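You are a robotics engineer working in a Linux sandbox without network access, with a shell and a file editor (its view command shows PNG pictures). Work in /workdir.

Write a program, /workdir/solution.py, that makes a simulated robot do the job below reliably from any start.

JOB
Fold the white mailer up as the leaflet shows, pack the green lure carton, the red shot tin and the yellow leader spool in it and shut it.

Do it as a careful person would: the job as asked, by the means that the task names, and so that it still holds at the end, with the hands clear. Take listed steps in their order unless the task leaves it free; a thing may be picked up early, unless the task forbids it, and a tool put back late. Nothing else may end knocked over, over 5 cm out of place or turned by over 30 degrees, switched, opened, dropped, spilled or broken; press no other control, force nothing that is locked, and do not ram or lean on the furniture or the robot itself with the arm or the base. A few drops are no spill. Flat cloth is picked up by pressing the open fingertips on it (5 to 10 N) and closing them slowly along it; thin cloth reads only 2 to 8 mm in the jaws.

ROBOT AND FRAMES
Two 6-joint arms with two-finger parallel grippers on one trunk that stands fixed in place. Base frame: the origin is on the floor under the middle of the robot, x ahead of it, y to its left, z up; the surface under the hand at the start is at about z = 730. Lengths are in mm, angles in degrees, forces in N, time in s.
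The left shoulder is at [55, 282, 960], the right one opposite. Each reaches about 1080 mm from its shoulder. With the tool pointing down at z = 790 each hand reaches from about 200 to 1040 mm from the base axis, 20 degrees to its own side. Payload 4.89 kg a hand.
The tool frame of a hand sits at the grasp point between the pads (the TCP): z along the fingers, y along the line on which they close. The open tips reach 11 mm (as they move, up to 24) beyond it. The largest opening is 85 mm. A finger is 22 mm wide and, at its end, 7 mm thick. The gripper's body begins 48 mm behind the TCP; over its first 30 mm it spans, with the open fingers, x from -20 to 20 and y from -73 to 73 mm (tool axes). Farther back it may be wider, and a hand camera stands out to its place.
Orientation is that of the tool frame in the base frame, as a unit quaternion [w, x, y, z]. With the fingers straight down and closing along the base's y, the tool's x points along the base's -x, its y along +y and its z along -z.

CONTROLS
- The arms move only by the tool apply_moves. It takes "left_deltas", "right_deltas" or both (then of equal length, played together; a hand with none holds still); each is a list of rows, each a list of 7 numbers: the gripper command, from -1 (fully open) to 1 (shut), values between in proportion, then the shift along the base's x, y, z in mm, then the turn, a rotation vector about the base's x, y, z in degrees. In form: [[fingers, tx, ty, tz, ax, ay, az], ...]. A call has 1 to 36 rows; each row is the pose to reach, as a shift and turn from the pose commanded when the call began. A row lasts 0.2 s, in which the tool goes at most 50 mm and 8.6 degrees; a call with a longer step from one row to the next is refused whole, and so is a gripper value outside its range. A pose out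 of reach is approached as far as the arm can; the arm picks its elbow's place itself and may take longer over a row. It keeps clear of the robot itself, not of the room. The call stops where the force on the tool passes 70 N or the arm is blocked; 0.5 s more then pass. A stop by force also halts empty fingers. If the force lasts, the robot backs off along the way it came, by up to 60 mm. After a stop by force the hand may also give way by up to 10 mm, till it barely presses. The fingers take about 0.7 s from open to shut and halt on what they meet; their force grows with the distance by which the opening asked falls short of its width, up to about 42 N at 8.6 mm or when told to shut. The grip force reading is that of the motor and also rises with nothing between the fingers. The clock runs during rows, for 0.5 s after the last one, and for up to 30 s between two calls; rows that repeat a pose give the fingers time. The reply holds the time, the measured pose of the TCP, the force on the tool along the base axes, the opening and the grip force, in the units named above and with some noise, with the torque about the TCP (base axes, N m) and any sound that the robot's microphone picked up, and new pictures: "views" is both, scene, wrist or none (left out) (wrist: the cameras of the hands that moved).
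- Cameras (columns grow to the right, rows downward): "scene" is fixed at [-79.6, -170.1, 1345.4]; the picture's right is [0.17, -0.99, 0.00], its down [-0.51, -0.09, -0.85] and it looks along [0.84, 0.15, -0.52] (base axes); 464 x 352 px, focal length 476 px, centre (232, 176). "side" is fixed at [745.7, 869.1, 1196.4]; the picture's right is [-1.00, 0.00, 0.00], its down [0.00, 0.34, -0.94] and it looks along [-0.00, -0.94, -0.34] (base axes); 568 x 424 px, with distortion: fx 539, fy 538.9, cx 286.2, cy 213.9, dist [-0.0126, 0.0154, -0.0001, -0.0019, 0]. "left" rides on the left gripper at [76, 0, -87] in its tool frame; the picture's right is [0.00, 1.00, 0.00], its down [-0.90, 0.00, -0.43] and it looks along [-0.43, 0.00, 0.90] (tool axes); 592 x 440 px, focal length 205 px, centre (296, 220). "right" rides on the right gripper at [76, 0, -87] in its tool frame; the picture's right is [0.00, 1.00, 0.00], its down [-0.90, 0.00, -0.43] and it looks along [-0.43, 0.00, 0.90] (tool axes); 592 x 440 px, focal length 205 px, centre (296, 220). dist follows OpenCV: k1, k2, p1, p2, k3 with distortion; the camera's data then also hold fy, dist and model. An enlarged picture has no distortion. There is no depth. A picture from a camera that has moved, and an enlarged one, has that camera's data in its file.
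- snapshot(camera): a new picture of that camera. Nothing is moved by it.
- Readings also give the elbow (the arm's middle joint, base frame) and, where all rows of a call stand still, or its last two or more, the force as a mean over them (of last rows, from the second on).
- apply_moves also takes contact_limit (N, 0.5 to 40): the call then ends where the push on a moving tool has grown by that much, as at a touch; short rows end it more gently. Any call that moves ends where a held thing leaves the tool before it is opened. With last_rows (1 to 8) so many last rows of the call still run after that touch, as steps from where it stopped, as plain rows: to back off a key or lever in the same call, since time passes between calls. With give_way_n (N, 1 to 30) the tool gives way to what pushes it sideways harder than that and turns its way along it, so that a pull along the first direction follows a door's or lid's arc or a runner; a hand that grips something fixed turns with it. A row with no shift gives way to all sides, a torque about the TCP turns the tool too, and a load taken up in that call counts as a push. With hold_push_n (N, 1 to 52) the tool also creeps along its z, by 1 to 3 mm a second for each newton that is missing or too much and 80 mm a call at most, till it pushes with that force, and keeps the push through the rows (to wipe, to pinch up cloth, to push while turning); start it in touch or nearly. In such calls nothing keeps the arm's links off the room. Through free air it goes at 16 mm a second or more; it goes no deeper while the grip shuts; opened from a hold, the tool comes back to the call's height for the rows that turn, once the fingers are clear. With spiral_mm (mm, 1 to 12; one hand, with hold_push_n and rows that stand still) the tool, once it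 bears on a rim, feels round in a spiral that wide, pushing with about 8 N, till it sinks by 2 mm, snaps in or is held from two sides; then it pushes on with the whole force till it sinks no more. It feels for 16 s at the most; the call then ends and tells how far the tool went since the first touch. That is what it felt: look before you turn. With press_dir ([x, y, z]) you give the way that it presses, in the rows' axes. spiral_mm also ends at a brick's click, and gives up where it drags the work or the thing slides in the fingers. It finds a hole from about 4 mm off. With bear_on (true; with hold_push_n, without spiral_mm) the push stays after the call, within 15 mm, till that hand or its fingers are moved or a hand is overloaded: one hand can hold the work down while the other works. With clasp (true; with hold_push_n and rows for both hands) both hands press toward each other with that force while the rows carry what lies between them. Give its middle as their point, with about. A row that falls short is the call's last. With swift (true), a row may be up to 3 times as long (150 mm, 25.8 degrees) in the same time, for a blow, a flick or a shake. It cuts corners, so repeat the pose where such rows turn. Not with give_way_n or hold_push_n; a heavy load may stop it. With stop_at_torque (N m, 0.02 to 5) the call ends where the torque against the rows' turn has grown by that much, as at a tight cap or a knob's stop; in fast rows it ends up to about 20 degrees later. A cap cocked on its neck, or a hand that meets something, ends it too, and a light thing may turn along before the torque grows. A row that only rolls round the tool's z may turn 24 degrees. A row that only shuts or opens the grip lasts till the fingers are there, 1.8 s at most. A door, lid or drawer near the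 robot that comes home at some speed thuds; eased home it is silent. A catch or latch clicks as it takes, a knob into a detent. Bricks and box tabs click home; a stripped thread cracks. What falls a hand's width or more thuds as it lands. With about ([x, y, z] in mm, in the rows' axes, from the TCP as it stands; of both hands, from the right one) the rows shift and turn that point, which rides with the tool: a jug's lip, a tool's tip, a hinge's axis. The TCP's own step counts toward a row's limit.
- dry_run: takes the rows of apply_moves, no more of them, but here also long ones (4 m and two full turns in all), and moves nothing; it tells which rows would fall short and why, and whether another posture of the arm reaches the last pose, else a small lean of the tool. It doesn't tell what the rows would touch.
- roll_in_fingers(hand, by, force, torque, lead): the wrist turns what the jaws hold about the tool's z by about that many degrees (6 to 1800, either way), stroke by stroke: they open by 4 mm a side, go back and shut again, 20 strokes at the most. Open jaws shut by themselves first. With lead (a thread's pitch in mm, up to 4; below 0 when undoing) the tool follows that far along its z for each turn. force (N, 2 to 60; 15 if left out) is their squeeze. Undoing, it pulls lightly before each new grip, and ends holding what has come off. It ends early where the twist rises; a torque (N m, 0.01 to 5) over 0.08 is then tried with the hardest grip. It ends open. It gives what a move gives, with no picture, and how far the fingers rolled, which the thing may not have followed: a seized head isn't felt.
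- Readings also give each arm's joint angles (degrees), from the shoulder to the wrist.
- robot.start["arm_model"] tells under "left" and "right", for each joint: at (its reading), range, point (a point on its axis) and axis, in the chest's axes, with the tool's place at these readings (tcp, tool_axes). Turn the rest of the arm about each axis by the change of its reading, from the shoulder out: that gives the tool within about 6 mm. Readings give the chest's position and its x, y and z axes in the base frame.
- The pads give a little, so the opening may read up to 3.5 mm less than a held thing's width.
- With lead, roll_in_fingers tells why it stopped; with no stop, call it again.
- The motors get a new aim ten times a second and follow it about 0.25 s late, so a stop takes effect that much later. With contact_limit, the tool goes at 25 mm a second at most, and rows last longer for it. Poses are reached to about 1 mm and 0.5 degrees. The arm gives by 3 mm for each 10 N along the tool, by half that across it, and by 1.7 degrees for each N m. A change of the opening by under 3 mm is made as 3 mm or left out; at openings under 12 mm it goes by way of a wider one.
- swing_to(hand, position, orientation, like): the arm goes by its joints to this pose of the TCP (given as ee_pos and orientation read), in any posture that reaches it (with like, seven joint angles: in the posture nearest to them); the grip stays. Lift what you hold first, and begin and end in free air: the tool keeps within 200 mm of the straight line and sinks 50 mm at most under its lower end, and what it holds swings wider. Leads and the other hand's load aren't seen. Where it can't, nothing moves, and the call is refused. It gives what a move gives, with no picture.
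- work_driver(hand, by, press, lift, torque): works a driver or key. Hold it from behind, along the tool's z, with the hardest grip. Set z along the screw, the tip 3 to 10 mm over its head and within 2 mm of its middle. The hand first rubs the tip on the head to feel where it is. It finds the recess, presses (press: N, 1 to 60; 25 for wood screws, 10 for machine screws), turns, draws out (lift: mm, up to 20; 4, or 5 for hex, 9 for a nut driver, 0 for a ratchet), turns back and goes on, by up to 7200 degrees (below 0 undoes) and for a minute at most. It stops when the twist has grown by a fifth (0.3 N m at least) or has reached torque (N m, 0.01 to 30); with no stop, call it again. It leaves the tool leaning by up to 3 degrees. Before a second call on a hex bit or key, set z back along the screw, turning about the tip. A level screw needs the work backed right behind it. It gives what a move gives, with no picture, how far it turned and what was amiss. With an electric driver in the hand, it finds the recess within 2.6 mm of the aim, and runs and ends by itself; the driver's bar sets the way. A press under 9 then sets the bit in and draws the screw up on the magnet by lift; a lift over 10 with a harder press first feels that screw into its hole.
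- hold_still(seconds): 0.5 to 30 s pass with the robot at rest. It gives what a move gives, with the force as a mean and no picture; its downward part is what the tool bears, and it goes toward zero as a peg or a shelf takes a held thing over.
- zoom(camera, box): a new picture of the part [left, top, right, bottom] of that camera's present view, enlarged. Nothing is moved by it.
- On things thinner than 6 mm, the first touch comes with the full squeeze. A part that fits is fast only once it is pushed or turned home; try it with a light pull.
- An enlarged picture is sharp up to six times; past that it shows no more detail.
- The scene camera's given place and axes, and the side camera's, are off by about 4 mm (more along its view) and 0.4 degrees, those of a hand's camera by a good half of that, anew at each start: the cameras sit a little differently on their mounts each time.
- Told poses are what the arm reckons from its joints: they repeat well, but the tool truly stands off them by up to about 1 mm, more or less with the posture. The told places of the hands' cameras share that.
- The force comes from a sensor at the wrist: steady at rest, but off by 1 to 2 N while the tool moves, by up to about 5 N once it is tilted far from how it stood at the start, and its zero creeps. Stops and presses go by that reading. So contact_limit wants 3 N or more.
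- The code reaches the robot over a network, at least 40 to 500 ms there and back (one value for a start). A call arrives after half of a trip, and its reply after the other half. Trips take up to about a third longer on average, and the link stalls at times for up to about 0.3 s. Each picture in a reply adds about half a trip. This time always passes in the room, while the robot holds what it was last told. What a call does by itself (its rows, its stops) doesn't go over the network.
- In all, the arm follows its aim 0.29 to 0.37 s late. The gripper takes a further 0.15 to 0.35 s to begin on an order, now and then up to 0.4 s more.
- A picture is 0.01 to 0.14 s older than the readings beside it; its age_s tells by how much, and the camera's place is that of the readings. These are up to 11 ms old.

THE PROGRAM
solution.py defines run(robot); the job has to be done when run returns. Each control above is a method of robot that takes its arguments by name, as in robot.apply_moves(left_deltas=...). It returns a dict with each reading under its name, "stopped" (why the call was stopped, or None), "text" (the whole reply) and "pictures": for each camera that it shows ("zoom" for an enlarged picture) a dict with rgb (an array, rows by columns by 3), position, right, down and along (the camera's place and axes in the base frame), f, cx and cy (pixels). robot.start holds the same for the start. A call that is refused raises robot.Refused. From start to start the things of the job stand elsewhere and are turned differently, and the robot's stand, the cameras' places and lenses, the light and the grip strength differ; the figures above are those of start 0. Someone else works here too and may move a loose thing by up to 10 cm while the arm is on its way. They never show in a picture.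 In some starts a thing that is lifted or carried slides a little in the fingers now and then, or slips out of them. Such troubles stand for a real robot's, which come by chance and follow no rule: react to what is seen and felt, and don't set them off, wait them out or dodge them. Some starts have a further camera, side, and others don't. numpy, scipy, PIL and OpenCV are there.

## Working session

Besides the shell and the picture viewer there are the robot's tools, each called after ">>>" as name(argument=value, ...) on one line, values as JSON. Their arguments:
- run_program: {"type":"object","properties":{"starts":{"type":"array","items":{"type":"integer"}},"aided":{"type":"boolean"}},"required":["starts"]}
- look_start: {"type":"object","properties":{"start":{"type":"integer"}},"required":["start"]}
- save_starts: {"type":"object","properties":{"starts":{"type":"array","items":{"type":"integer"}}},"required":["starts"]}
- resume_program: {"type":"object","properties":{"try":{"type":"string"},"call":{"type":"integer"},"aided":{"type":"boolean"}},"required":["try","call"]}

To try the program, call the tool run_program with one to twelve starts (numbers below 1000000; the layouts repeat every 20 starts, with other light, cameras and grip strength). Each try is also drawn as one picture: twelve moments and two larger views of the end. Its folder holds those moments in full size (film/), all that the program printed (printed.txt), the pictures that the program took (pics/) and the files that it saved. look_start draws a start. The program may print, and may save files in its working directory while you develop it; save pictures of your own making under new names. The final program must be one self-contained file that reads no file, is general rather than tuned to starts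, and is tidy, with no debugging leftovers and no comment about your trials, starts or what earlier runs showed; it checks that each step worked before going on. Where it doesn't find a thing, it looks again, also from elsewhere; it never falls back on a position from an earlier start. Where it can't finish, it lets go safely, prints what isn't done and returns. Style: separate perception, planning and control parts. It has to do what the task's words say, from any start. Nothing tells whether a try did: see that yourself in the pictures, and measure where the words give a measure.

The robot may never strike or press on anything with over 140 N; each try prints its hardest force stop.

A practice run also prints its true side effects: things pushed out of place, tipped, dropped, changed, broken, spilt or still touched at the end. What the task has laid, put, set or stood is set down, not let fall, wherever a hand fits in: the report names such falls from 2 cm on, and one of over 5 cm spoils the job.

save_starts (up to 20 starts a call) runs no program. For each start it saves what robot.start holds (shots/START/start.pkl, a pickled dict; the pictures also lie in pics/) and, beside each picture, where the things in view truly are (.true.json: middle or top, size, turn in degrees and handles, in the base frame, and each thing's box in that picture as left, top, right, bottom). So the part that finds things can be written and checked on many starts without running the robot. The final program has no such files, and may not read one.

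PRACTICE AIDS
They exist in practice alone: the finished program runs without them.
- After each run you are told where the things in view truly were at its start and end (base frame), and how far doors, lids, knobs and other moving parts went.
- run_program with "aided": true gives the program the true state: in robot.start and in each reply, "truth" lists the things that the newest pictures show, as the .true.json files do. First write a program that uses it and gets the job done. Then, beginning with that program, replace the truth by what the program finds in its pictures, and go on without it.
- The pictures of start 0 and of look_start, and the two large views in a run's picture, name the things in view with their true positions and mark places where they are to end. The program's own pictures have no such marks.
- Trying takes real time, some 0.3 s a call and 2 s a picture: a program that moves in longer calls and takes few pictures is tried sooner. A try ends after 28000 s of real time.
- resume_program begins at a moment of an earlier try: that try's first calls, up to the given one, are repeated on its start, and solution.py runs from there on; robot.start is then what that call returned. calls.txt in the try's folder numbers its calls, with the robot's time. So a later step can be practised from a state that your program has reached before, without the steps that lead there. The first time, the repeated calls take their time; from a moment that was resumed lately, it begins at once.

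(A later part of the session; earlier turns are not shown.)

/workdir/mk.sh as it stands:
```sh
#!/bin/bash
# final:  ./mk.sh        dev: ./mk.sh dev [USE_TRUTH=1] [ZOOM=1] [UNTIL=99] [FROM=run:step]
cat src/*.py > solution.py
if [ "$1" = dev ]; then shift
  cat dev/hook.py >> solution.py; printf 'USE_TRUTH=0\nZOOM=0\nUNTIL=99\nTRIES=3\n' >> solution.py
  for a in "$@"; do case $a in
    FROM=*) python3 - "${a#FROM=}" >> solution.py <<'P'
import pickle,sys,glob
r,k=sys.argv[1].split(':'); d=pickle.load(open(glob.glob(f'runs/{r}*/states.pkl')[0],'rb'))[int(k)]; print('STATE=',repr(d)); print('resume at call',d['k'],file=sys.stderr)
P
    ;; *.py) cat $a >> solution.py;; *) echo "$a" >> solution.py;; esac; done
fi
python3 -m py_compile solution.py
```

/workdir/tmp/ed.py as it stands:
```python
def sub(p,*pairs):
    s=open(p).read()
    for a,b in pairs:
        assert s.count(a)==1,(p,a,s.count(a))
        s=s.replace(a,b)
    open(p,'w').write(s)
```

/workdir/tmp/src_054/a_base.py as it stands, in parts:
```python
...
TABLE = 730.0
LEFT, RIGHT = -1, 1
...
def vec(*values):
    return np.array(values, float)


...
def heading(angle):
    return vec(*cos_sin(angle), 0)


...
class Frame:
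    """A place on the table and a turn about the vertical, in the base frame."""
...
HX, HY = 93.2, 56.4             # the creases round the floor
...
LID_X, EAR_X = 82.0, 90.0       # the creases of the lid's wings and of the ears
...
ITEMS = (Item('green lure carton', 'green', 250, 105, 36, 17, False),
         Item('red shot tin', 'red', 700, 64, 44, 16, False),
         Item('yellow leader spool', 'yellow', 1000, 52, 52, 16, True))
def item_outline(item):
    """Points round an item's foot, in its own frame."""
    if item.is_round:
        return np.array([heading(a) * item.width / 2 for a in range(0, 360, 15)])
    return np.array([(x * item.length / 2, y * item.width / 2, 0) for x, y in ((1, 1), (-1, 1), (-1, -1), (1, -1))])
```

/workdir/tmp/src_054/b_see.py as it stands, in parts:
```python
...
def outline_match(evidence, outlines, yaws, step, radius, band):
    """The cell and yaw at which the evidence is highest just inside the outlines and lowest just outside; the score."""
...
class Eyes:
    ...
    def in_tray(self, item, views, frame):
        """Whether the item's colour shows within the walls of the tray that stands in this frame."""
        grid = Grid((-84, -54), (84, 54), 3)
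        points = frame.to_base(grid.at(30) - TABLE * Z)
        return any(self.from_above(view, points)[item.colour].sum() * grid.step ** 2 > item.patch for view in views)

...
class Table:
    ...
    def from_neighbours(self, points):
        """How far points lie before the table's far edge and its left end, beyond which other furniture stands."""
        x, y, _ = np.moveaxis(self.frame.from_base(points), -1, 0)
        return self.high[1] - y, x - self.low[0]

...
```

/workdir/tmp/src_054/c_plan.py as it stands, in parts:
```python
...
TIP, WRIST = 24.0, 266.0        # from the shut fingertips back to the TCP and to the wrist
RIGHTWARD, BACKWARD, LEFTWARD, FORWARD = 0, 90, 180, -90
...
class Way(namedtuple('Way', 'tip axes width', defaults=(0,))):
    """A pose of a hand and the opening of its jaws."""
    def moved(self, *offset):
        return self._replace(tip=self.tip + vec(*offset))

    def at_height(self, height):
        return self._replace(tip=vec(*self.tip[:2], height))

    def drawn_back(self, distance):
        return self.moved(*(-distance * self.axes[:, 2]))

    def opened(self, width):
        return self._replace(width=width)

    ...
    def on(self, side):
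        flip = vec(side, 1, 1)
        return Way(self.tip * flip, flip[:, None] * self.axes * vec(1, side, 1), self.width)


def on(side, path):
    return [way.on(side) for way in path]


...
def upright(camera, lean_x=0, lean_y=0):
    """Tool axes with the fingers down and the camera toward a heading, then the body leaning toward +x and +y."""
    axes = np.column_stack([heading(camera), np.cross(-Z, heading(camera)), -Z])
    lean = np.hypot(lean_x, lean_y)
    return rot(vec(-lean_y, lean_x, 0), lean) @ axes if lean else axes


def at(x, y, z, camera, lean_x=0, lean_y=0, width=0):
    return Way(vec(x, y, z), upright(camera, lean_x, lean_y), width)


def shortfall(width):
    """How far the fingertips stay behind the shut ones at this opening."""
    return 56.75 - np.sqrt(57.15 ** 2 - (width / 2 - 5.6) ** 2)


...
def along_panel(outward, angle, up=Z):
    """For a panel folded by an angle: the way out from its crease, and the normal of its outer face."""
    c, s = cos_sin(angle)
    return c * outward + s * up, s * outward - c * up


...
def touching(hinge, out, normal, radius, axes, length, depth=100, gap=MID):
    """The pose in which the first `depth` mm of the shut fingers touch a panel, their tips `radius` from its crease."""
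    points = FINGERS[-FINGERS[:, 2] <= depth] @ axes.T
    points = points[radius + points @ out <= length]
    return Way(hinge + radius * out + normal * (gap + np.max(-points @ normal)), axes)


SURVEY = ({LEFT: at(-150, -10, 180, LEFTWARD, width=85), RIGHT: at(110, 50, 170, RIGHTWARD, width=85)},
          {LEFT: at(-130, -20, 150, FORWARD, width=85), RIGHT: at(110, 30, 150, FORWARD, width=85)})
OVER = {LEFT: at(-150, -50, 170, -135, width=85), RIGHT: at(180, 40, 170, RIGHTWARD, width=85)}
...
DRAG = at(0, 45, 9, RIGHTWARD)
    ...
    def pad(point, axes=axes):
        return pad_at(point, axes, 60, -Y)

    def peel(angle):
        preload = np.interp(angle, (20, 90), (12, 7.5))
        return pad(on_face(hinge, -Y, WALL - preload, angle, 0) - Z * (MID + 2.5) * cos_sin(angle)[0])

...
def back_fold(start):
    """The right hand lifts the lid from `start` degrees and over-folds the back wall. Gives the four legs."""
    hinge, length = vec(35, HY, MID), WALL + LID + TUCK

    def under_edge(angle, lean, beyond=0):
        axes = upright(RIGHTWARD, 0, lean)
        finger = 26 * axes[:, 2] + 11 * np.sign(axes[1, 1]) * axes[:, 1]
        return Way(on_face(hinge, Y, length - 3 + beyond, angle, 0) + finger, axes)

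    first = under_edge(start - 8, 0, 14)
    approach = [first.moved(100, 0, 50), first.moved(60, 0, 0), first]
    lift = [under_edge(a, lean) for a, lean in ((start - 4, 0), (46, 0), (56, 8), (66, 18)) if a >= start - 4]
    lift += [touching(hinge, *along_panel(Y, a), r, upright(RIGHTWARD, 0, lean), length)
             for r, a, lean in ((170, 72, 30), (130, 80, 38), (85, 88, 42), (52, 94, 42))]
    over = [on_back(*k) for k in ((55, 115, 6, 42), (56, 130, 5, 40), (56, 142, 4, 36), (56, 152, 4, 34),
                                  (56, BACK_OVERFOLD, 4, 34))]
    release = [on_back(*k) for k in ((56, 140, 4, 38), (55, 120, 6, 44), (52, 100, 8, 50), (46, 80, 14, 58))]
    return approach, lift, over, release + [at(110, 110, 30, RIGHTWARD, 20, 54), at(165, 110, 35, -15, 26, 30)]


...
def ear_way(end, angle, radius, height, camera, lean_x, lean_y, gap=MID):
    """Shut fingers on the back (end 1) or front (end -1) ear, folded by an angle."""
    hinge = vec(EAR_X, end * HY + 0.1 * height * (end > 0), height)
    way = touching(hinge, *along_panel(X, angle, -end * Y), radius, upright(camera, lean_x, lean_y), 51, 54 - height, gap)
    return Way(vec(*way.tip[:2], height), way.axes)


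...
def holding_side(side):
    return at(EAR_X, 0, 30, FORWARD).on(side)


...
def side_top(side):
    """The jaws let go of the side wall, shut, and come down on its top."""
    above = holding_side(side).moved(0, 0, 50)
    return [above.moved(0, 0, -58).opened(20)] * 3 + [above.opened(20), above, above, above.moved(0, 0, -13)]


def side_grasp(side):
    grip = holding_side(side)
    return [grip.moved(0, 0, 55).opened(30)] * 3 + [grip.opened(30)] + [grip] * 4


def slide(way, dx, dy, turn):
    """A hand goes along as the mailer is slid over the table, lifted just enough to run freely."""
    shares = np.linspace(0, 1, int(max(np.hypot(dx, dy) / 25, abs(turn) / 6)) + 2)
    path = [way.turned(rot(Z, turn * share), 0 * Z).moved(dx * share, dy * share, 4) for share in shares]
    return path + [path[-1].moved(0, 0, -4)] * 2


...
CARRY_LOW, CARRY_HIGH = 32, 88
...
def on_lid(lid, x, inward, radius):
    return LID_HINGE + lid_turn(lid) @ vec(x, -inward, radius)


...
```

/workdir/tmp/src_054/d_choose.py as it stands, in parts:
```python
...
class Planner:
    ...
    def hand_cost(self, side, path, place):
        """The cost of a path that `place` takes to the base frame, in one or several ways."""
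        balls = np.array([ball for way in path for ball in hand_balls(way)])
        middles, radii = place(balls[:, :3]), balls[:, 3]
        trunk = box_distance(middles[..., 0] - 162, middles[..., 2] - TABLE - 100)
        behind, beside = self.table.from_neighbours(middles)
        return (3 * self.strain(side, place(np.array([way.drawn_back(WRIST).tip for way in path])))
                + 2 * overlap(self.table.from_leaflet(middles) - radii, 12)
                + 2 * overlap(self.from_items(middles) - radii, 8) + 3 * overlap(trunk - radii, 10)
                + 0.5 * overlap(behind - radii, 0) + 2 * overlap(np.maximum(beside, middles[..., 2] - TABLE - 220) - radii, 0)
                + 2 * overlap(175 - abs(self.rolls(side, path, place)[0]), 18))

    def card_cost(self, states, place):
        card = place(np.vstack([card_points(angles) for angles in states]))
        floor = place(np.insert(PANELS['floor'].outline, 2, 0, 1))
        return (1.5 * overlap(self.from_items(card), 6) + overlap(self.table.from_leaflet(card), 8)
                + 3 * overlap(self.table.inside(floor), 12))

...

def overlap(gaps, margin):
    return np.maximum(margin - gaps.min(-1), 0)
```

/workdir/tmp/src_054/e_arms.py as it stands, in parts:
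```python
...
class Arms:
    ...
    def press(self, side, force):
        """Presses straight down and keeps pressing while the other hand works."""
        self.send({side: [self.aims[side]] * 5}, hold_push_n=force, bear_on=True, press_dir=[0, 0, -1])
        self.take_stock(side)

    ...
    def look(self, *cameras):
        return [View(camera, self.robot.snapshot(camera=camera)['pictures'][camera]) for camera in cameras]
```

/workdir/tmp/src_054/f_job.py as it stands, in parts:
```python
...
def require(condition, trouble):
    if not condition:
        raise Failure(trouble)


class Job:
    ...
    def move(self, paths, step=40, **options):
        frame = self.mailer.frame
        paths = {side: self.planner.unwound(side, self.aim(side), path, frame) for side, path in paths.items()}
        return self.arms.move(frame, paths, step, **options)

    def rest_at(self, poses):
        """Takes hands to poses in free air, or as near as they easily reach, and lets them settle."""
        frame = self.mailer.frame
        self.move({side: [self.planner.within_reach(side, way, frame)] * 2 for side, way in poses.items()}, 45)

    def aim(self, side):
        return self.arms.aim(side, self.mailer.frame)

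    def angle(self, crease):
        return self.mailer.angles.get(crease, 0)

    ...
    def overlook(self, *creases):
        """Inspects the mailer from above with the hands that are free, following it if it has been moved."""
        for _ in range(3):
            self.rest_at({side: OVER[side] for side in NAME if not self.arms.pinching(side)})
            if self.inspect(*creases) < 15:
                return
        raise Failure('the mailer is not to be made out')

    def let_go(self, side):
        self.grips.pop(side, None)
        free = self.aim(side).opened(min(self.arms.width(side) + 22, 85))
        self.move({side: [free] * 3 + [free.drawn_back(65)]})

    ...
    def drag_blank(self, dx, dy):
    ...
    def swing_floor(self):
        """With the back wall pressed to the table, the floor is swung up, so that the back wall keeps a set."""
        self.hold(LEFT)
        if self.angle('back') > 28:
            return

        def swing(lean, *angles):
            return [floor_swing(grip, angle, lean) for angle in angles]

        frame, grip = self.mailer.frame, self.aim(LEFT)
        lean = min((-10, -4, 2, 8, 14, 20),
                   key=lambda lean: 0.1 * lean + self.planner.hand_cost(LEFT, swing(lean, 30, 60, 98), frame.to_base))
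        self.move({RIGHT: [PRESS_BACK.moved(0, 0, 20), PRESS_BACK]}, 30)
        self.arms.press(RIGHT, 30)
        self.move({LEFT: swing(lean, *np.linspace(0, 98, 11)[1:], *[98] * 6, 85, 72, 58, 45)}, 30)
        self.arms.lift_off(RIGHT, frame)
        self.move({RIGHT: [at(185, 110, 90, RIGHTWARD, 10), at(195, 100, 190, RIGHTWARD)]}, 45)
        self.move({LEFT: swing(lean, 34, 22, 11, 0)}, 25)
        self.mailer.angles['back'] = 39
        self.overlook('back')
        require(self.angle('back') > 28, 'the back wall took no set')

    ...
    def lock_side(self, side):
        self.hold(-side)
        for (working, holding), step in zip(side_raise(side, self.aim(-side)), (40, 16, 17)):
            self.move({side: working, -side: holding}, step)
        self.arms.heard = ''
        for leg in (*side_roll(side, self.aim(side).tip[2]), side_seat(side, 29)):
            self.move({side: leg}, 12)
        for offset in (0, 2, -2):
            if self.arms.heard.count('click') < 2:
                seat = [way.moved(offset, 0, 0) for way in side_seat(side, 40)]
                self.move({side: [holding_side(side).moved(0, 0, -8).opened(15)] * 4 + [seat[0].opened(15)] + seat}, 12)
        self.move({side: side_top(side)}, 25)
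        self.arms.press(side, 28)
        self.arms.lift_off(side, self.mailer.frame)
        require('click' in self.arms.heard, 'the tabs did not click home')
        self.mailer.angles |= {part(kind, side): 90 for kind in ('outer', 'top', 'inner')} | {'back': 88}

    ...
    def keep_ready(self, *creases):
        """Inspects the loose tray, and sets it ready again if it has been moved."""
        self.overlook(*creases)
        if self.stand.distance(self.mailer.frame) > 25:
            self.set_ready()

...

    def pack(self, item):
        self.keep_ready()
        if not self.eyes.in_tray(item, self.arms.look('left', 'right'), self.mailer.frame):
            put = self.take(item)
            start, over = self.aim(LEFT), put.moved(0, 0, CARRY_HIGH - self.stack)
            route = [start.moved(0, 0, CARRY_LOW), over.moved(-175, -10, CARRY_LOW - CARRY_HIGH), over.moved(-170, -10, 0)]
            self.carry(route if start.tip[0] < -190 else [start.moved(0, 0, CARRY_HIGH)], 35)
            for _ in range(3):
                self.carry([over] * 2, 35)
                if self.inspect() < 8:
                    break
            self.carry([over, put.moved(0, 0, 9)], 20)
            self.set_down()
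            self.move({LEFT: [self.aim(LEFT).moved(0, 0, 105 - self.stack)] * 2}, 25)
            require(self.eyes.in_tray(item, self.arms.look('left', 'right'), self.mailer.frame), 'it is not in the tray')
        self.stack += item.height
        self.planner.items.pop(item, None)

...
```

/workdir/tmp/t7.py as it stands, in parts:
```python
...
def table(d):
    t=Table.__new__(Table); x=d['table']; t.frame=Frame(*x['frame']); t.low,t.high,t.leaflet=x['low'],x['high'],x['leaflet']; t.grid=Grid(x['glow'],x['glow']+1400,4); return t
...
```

View /workdir/tmp/o.jpg

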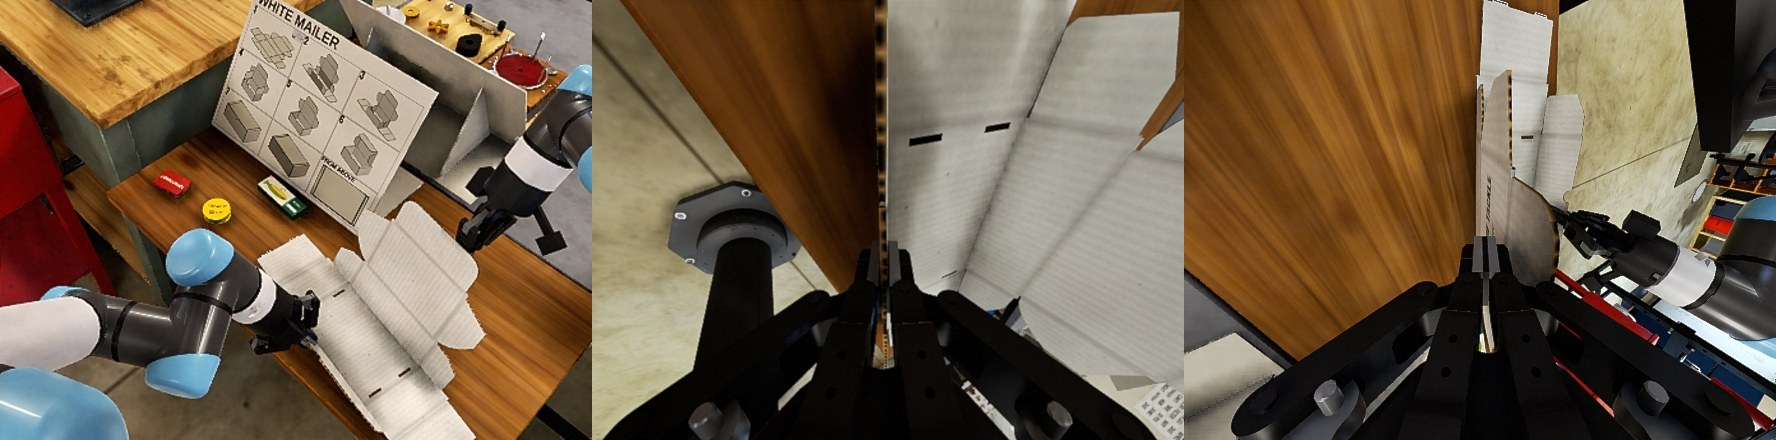

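```bash
cd /workdir; python3 - <<'E'
exec(open('tmp/ed.py').read())
sub('src/c_plan.py',
("for r, a, lean in ((170, 72, 30), (130, 80, 38), (85, 88, 42), (52, 94, 42))]","for r, a, lean in ((203, 74, 27), (202, 82, 35), (198, 88, 42), (150, 90, 42), (100, 92, 42), (52, 94, 42))]"),
("    above = holding_side(side).moved(0, 0, 50)\n    return [above.moved(0, 0, -58).opened(20)] * 3 + [above.opened(20), above, above, above.moved(0, 0, -13)]\n",
 "    grip, top = holding_side(side), at(88, 0, 67, FORWARD).on(side)\n    return [grip.at_height(22).opened(20)] * 3 + [grip.at_height(80).opened(20)] + [top.at_height(80)] * 2 + [top]\n"))
sub('src/f_job.py',("self.arms.press(side, 28)","self.arms.press(side, 29)"))
E
sed -n '/--- 2/,/--- 3/p' runs/054_start51/moves.txt | cut -c1-200;  sed -n '/--- 2/,/--- 3/p' runs/054_start54/moves.txt | cut -c1-200; grep -c . runs/054_start51/calls.txt; python3 - <<'E'
exec(open('/workdir/tmp/ld.py').read())
for w in back_fold(39)[1]: print(w.tip, w.drawn_back(WRIST).tip)
E
```

```text
--- 2 creasing the back wall
18 t41.7 l [-29.9 -56.2  31.1] e[0.1 0.2 1.1] F[ 0.2 -1.3  1.1] w2.8 | r*[ 60.5 106.   10.6] e[0.5 0.  0.6] F[0.7 0.8 1.5] w0.0
20 t48.8 l*[-30.1 -26.9 111. ] e[-0.1 -0.3  1.4] F[-1.9  1.  -0.3] w2.8 | r [ 60.4 106.4   7.6] e[-0.   0.1  0. ] F[ 3.9 -2.  29.3] w0.0
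22 t52.9 l [-29.8 -26.3 110.5] e[0.2 0.2 0.9] F[ 0.3 -0.7 -0.1] w2.8 | r*[195.2  99.9 190. ] e[ 0.2 -0.1  0. ] F[ 0.2  0.4 -0.1] w0.0
23 t54.7 l*[-30.2 -55.9  31.5] e[-0.2  0.5  1.5] F[ 1.  -0.1  1.1] w2.8 | r [195.2  99.8 189.9] e[ 0.2 -0.2 -0.1] F[-0.2 -0.4  0.3] w0.0
24 t56.4 l [-30.1 -56.   31.5] e[-0.1  0.4  1.5] F[ 0.7 -0.2  2. ] w2.8 | r*[180.5  39.8 169.6] e[ 0.5 -0.2 -0.4] F[ 0.3  0.1 -0.1] w84.9
   look26 reckon[ 0.8 -0.7 -0.1] | vision[ 1.1 -0.4 -0.3] ba31(31) a0.85 || ba31 fr90
--- 3 raising the back wall
--- 2 creasing the back wall
18 t37.5 l [-30.1 -56.2  31.4] e[-0.1  0.2  1.4] F[-0.3  0.8  2.8] w2.9 | r*[ 59.8 106.   10.4] e[-0.2 -0.   0.4] F[-0.6 -0.5 -0.4] w0.0
20 t44.3 l*[-30.2 -24.7 110.8] e[-0.2 -0.8  1.1] F[-1.6 -0.4  1.7] w2.9 | r [ 59.6 106.9   8.1] e[-0.1  0.4 -0. ] F[ 2.5 -4.7 28.9] w0.0
22 t48.1 l [-30.2 -24.  110.2] e[-0.2 -0.2  0.5] F[0.1 0.3 0.7] w2.9 | r*[195.2 100.2 189.6] e[ 0.2  0.2 -0.4] F[ 0.4  0.1 -0.6] w0.0
23 t49.8 l*[-30.4 -56.2  31.6] e[-0.4  0.2  1.6] F[-1.1  0.8  4.6] w2.9 | r [195.  100.2 189.7] e[ 0.   0.2 -0.3] F[ 0.4 -0.1 -0.2] w0.0
24 t51.3 l [-30.4 -56.2  31.6] e[-0.4  0.2  1.6] F[-0.9  1.2  4. ] w2.9 | r*[180.4  39.8 169.9] e[ 0.4 -0.2 -0.1] F[0.4 0.3 0.4] w85.2
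   look26 reckon[ 0.5 -0.3  0. ] | vision[-0.9  1.1 -0.1] ba39(39) a0.89 || ba39 fr89
--- 3 raising the back wall
196
[ 35.  252.6 105.2] [ 35.  252.6 371.2]
[ 35.  224.5 138.1] [ 35.  224.5 404.1]
[ 35.  190.1 161.7] [ 35.  227.1 425.1]
[ 35.  150.8 179.9] [ 35.  233.  432.9]
[ 35.  124.8 193.1] [ 35.  245.5 430.1]
[ 35.   94.3 200.2] [ 35.  246.9 418.1]
[ 35.   70.3 199.1] [ 35.  248.2 396.8]
[ 35.   62.9 151.5] [ 35.  240.9 349.2]
[ 35.   59.1 101.7] [ 35.  237.1 299.3]
[35.  58.8 53.8] [ 35.  236.8 251.5]
```

```bash
cd /workdir; python3 - <<'E'
exec(open('tmp/ed.py').read())
sub('src/f_job.py',
("        if self.angle('back') > 28:\n            return\n","        if self.angle('back') > 20:\n            return\n"),
("require(self.angle('back') > 28,","require(self.angle('back') > 20,"))
E
./mk.sh; awk 'length>120{print FILENAME":"FNR": "$0}' src/*.py; python3 -m pyflakes solution.py 2>&1 | head; python3 - <<'E'
import ast,re,collections
s=open('/workdir/solution.py').read(); t=ast.parse(s); names=set()
for n in ast.walk(t):
    if isinstance(n,(ast.FunctionDef,ast.ClassDef)): names.add(n.name)
    if isinstance(n,ast.Name) and isinstance(n.ctx,ast.Store): names.add(n.id)
    if isinstance(n,ast.Attribute) and isinstance(n.ctx,ast.Store): names.add(n.attr)
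    if isinstance(n,ast.arg): names.add(n.arg)
print([n for n in names if len(re.findall(r'\b'+n+r'\b',s))<2])
E
```

```text
src/b_see.py:206:         score, cell, yaw = outline_match(evidence.astype(np.float32), [item_outline(item)], yaws, 2, item.length * 0.7 + 10, 4)
src/c_plan.py:72:     return Way(point + axes[:, 2] * shortfall(width) - axes[:, 1] * np.sign(axes[:, 1] @ toward) * width / 2, axes, width)
src/c_plan.py:86: FINGERS = np.array([(a * (11 if back <= 40 else 19.5), b * np.interp(back, (7, 7.01, 40, 48, 80), (6.5, 13, 13, 30, 60)), -back)
src/c_plan.py:136:     catch = [pad(edge + vec(0, -5, -2.5)), pad(edge + vec(0, -2, -2.5))] + [peel(a) for a in (0, 0, 0, 3, 6, 10, 15, 22)]
src/c_plan.py:168:              for r, a, lean in ((203, 74, 27), (202, 82, 35), (198, 88, 42), (150, 90, 42), (100, 92, 42), (52, 94, 42))]
src/c_plan.py:180:     way = touching(hinge, *along_panel(X, angle, -end * Y), radius, upright(camera, lean_x, lean_y), 51, 54 - height, gap)
src/c_plan.py:239:     enter = [Way(vec(190, -70, 130), start.axes), start.moved(0, -35, 10), start.moved(0, -35, -9), start.moved(0, 0, -9)]
src/c_plan.py:313: # ---- Lid: its angle is taken from the shut lid, a tuck's from the lid's plane ------------------------------------------
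src/c_plan.py:346:         return touching(on_lid(lid, LID_X, 0, 62), out, normal, radius, turn @ upright(FORWARD, lean_x, -lean_y), 53, 28, gap)
src/d_choose.py:3: # ---- Where to work: reach and room -------------------------------------------------------------------------------------
src/d_choose.py:29:         excess = np.maximum(self.NEAREST - np.linalg.norm(arm[..., :2], axis=-1), np.linalg.norm(arm, axis=-1) - self.FARTHEST)
src/d_choose.py:75:                 + 0.5 * overlap(behind - radii, 0) + 2 * overlap(np.maximum(beside, middles[..., 2] - TABLE - 220) - radii, 0)
src/f_job.py:383:             route = [start.moved(0, 0, CARRY_LOW), over.moved(-175, -10, CARRY_LOW - CARRY_HIGH), over.moved(-170, -10, 0)]
src/f_job.py:392:             require(self.eyes.in_tray(item, self.arms.look('left', 'right'), self.mailer.frame), 'it is not in the tray')
python3.13: No module named pyflakes
[]
```

```bash
cd /workdir; python3 - <<'E'
exec(open('tmp/ed.py').read())
sub('src/b_see.py',
("        score, cell, yaw = outline_match(evidence.astype(np.float32), [item_outline(item)], yaws, 2, item.length * 0.7 + 10, 4)\n",
 "        radius = 0.7 * item.length + 10\n        score, cell, yaw = outline_match(np.float32(evidence), [item_outline(item)], yaws, grid.step, radius, 4)\n"))
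sub('src/c_plan.py',
("    return Way(point + axes[:, 2] * shortfall(width) - axes[:, 1] * np.sign(axes[:, 1] @ toward) * width / 2, axes, width)\n",
 "    across = axes[:, 1] * np.sign(axes[:, 1] @ toward)\n    return Way(point + axes[:, 2] * shortfall(width) - across * width / 2, axes, width)\n"),
('''FINGERS = np.array([(a * (11 if back <= 40 else 19.5), b * np.interp(back, (7, 7.01, 40, 48, 80), (6.5, 13, 13, 30, 60)), -back)
                    for back in (*range(101), 7.01) for a in (-1, 1) for b in (-1, 1)])
''','''def finger_corners(back):
    """Corners of the shut gripper's cross-section at a distance behind the fingertips, in tool axes."""
    x, y = 11 if back <= 40 else 19.5, np.interp(back, (7, 7.01, 40, 48, 80), (6.5, 13, 13, 30, 60))
    return list(product((-x, x), (-y, y), [-back]))


FINGERS = np.vstack([finger_corners(back) for back in (*range(101), 7.01)])
'''),
("    catch = [pad(edge + vec(0, -5, -2.5)), pad(edge + vec(0, -2, -2.5))] + [peel(a) for a in (0, 0, 0, 3, 6, 10, 15, 22)]\n",
 "    catch = [pad(edge + vec(0, y, -2.5)) for y in (-5, -2)] + [peel(a) for a in (0, 0, 0, 3, 6, 10, 15, 22)]\n"),
('''    lift += [touching(hinge, *along_panel(Y, a), r, upright(RIGHTWARD, 0, lean), length)
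             for r, a, lean in ((203, 74, 27), (202, 82, 35), (198, 88, 42), (150, 90, 42), (100, 92, 42), (52, 94, 42))]
''','''    lift += [touching(hinge, *along_panel(Y, a), r, upright(RIGHTWARD, 0, lean), length) for r, a, lean in
             ((203, 74, 27), (202, 82, 35), (198, 88, 42), (150, 90, 42), (100, 92, 42), (52, 94, 42))]
'''),
('''    hinge = vec(EAR_X, end * HY + 0.1 * height * (end > 0), height)
    way = touching(hinge, *along_panel(X, angle, -end * Y), radius, upright(camera, lean_x, lean_y), 51, 54 - height, gap)
    return Way(vec(*way.tip[:2], height), way.axes)
''','''    hinge, axes = vec(EAR_X, end * HY + 0.1 * height * (end > 0), height), upright(camera, lean_x, lean_y)
    return touching(hinge, *along_panel(X, angle, -end * Y), radius, axes, 51, 54 - height, gap).at_height(height)
'''),
("    enter = [Way(vec(190, -70, 130), start.axes), start.moved(0, -35, 10), start.moved(0, -35, -9), start.moved(0, 0, -9)]\n",
 "    enter = [Way(vec(190, -70, 130), start.axes)] + [start.moved(0, y, z) for y, z in ((-35, 10), (-35, -9), (0, -9))]\n"),
("# ---- Lid: its angle is taken from the shut lid, a tuck's from the lid's plane ------------------------------------------",
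 "# ---- Lid: here its angle is taken from the shut lid, and the tuck flap's from the lid's plane ------------------------"),
("        return touching(on_lid(lid, LID_X, 0, 62), out, normal, radius, turn @ upright(FORWARD, lean_x, -lean_y), 53, 28, gap)\n",
 "        axes = turn @ upright(FORWARD, lean_x, -lean_y)\n        return touching(on_lid(lid, LID_X, 0, 62), out, normal, radius, axes, 53, 28, gap)\n"))
sub('src/d_choose.py',
("room -------------------------------------------------------------------------------------","room -----------------------------------------------------------------------------------"),
('''        excess = np.maximum(self.NEAREST - np.linalg.norm(arm[..., :2], axis=-1), np.linalg.norm(arm, axis=-1) - self.FARTHEST)
        return np.maximum(excess.max(-1), 0)
''','''        return np.maximum(overlap(np.linalg.norm(arm[..., :2], axis=-1), self.NEAREST),
                          overlap(self.FARTHEST - np.linalg.norm(arm, axis=-1), 0))
'''),
('''        behind, beside = self.table.from_neighbours(middles)
''','''        behind, beside = self.table.from_neighbours(middles)
        bench = np.maximum(beside, middles[..., 2] - TABLE - 220)
'''),
("2 * overlap(np.maximum(beside, middles[..., 2] - TABLE - 220) - radii, 0)","2 * overlap(bench - radii, 0)"),
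('''def overlap(gaps, margin):
''','''def overlap(gaps, margin):
    """By how much the least of the gaps falls short of a margin."""
'''))
sub('src/f_job.py',
('''    def pack(self, item):
        self.keep_ready()
        if not self.eyes.in_tray(item, self.arms.look('left', 'right'), self.mailer.frame):
''','''    def is_packed(self, item):
        return self.eyes.in_tray(item, self.arms.look('left', 'right'), self.mailer.frame)

    def pack(self, item):
        """Lays an item on top of those that are packed, carrying it low for as long as it can be."""
        self.keep_ready()
        if not self.is_packed(item):
'''),
('''            route = [start.moved(0, 0, CARRY_LOW), over.moved(-175, -10, CARRY_LOW - CARRY_HIGH), over.moved(-170, -10, 0)]
''','''            beside = over.moved(-170, -10, 0)
            route = [start.moved(0, 0, CARRY_LOW), beside.moved(-5, 0, CARRY_LOW - CARRY_HIGH), beside]
'''),
("require(self.eyes.in_tray(item, self.arms.look('left', 'right'), self.mailer.frame), 'it is not in the tray')","require(self.is_packed(item), 'it is not in the tray')"))
E
cat > dev/shake.py <<'E'
RNG=None
def pick(job,tray):
    F=job.mailer.frame
    for _ in range(400):
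        a=RNG.uniform(0,360); d=heading(a)*RNG.uniform(70,100); m=(d[0],d[1],RNG.uniform(-15,15)*tray); G=F.moved(*m)
        if job.planner.card_cost([job.mailer.angles],G.to_base)>3: continue
        if job.planner.hand_cost(RIGHT,[holding_side(RIGHT) if tray else DRAG],G.to_base)<25: return m
    return (0,0,0)
def shove(job):
    F=job.mailer.frame; m=pick(job,True); print('SHOVE',job.arms.robot.k,np.round(m))
    job.move({RIGHT:side_grasp(RIGHT)}); job.move({RIGHT:slide(job.aim(RIGHT),*m)}); job.let_go(RIGHT); job.rest_at({RIGHT:OVER[RIGHT]})
class Shaken(DevJob):
    done=set()
    def once(s,k):
        if k in s.done: return False
        s.done.add(k); return True
    def raise_front(s):
        global RNG
        if s.once('blank'):
            RNG=np.random.default_rng(int(s.mailer.frame.x)); F=s.mailer.frame; m=pick(s,False); print('DRAG',np.round(m)); s.drag_blank(*m[:2]); s.mailer.frame=F; s.rest_at(SURVEY[1])
        Job.raise_front(s)
    def look_for(s,item):
        if item is ITEMS[0] and s.once('a') and item in s.planner.items: s.planner.items[item]=s.planner.items[item].moved(*heading(RNG.uniform(0,360))[:2]*95,30)
        f=Job.look_for(s,item)
        if item is ITEMS[2] and s.once('b'): f=Frame(*(f.origin+s.planner.table.frame.axes@heading(RNG.uniform(-90,30))*70)[:2],0)
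        return f
    def take(s,item):
        put=Job.take(s,item)
        if item is ITEMS[1] and s.once('c'): shove(s)
        return put
    def fold_wing(s,side):
        if s.once('d'): s.overlook(); shove(s)
        Job.fold_wing(s,side)
DevJob=Shaken
E
awk 'length>120{print FILENAME":"FNR}' src/*.py; ./mk.sh dev TRIES=4 dev/shake.py; python3 tmp/t6.py 2>&1 | tail -3
```

```text
                                                                                                                                                                                                                                                                             ~~~~~^^^^^^^^^^^^^^^^^^^^^^^^^^^^^^^^^^^^^^^^^^^^^^^^^^^^^^^^^^^^^
  File "<string>", line 18, in parts
AttributeError: 'Table' object has no attribute 'before_far_edge'
```

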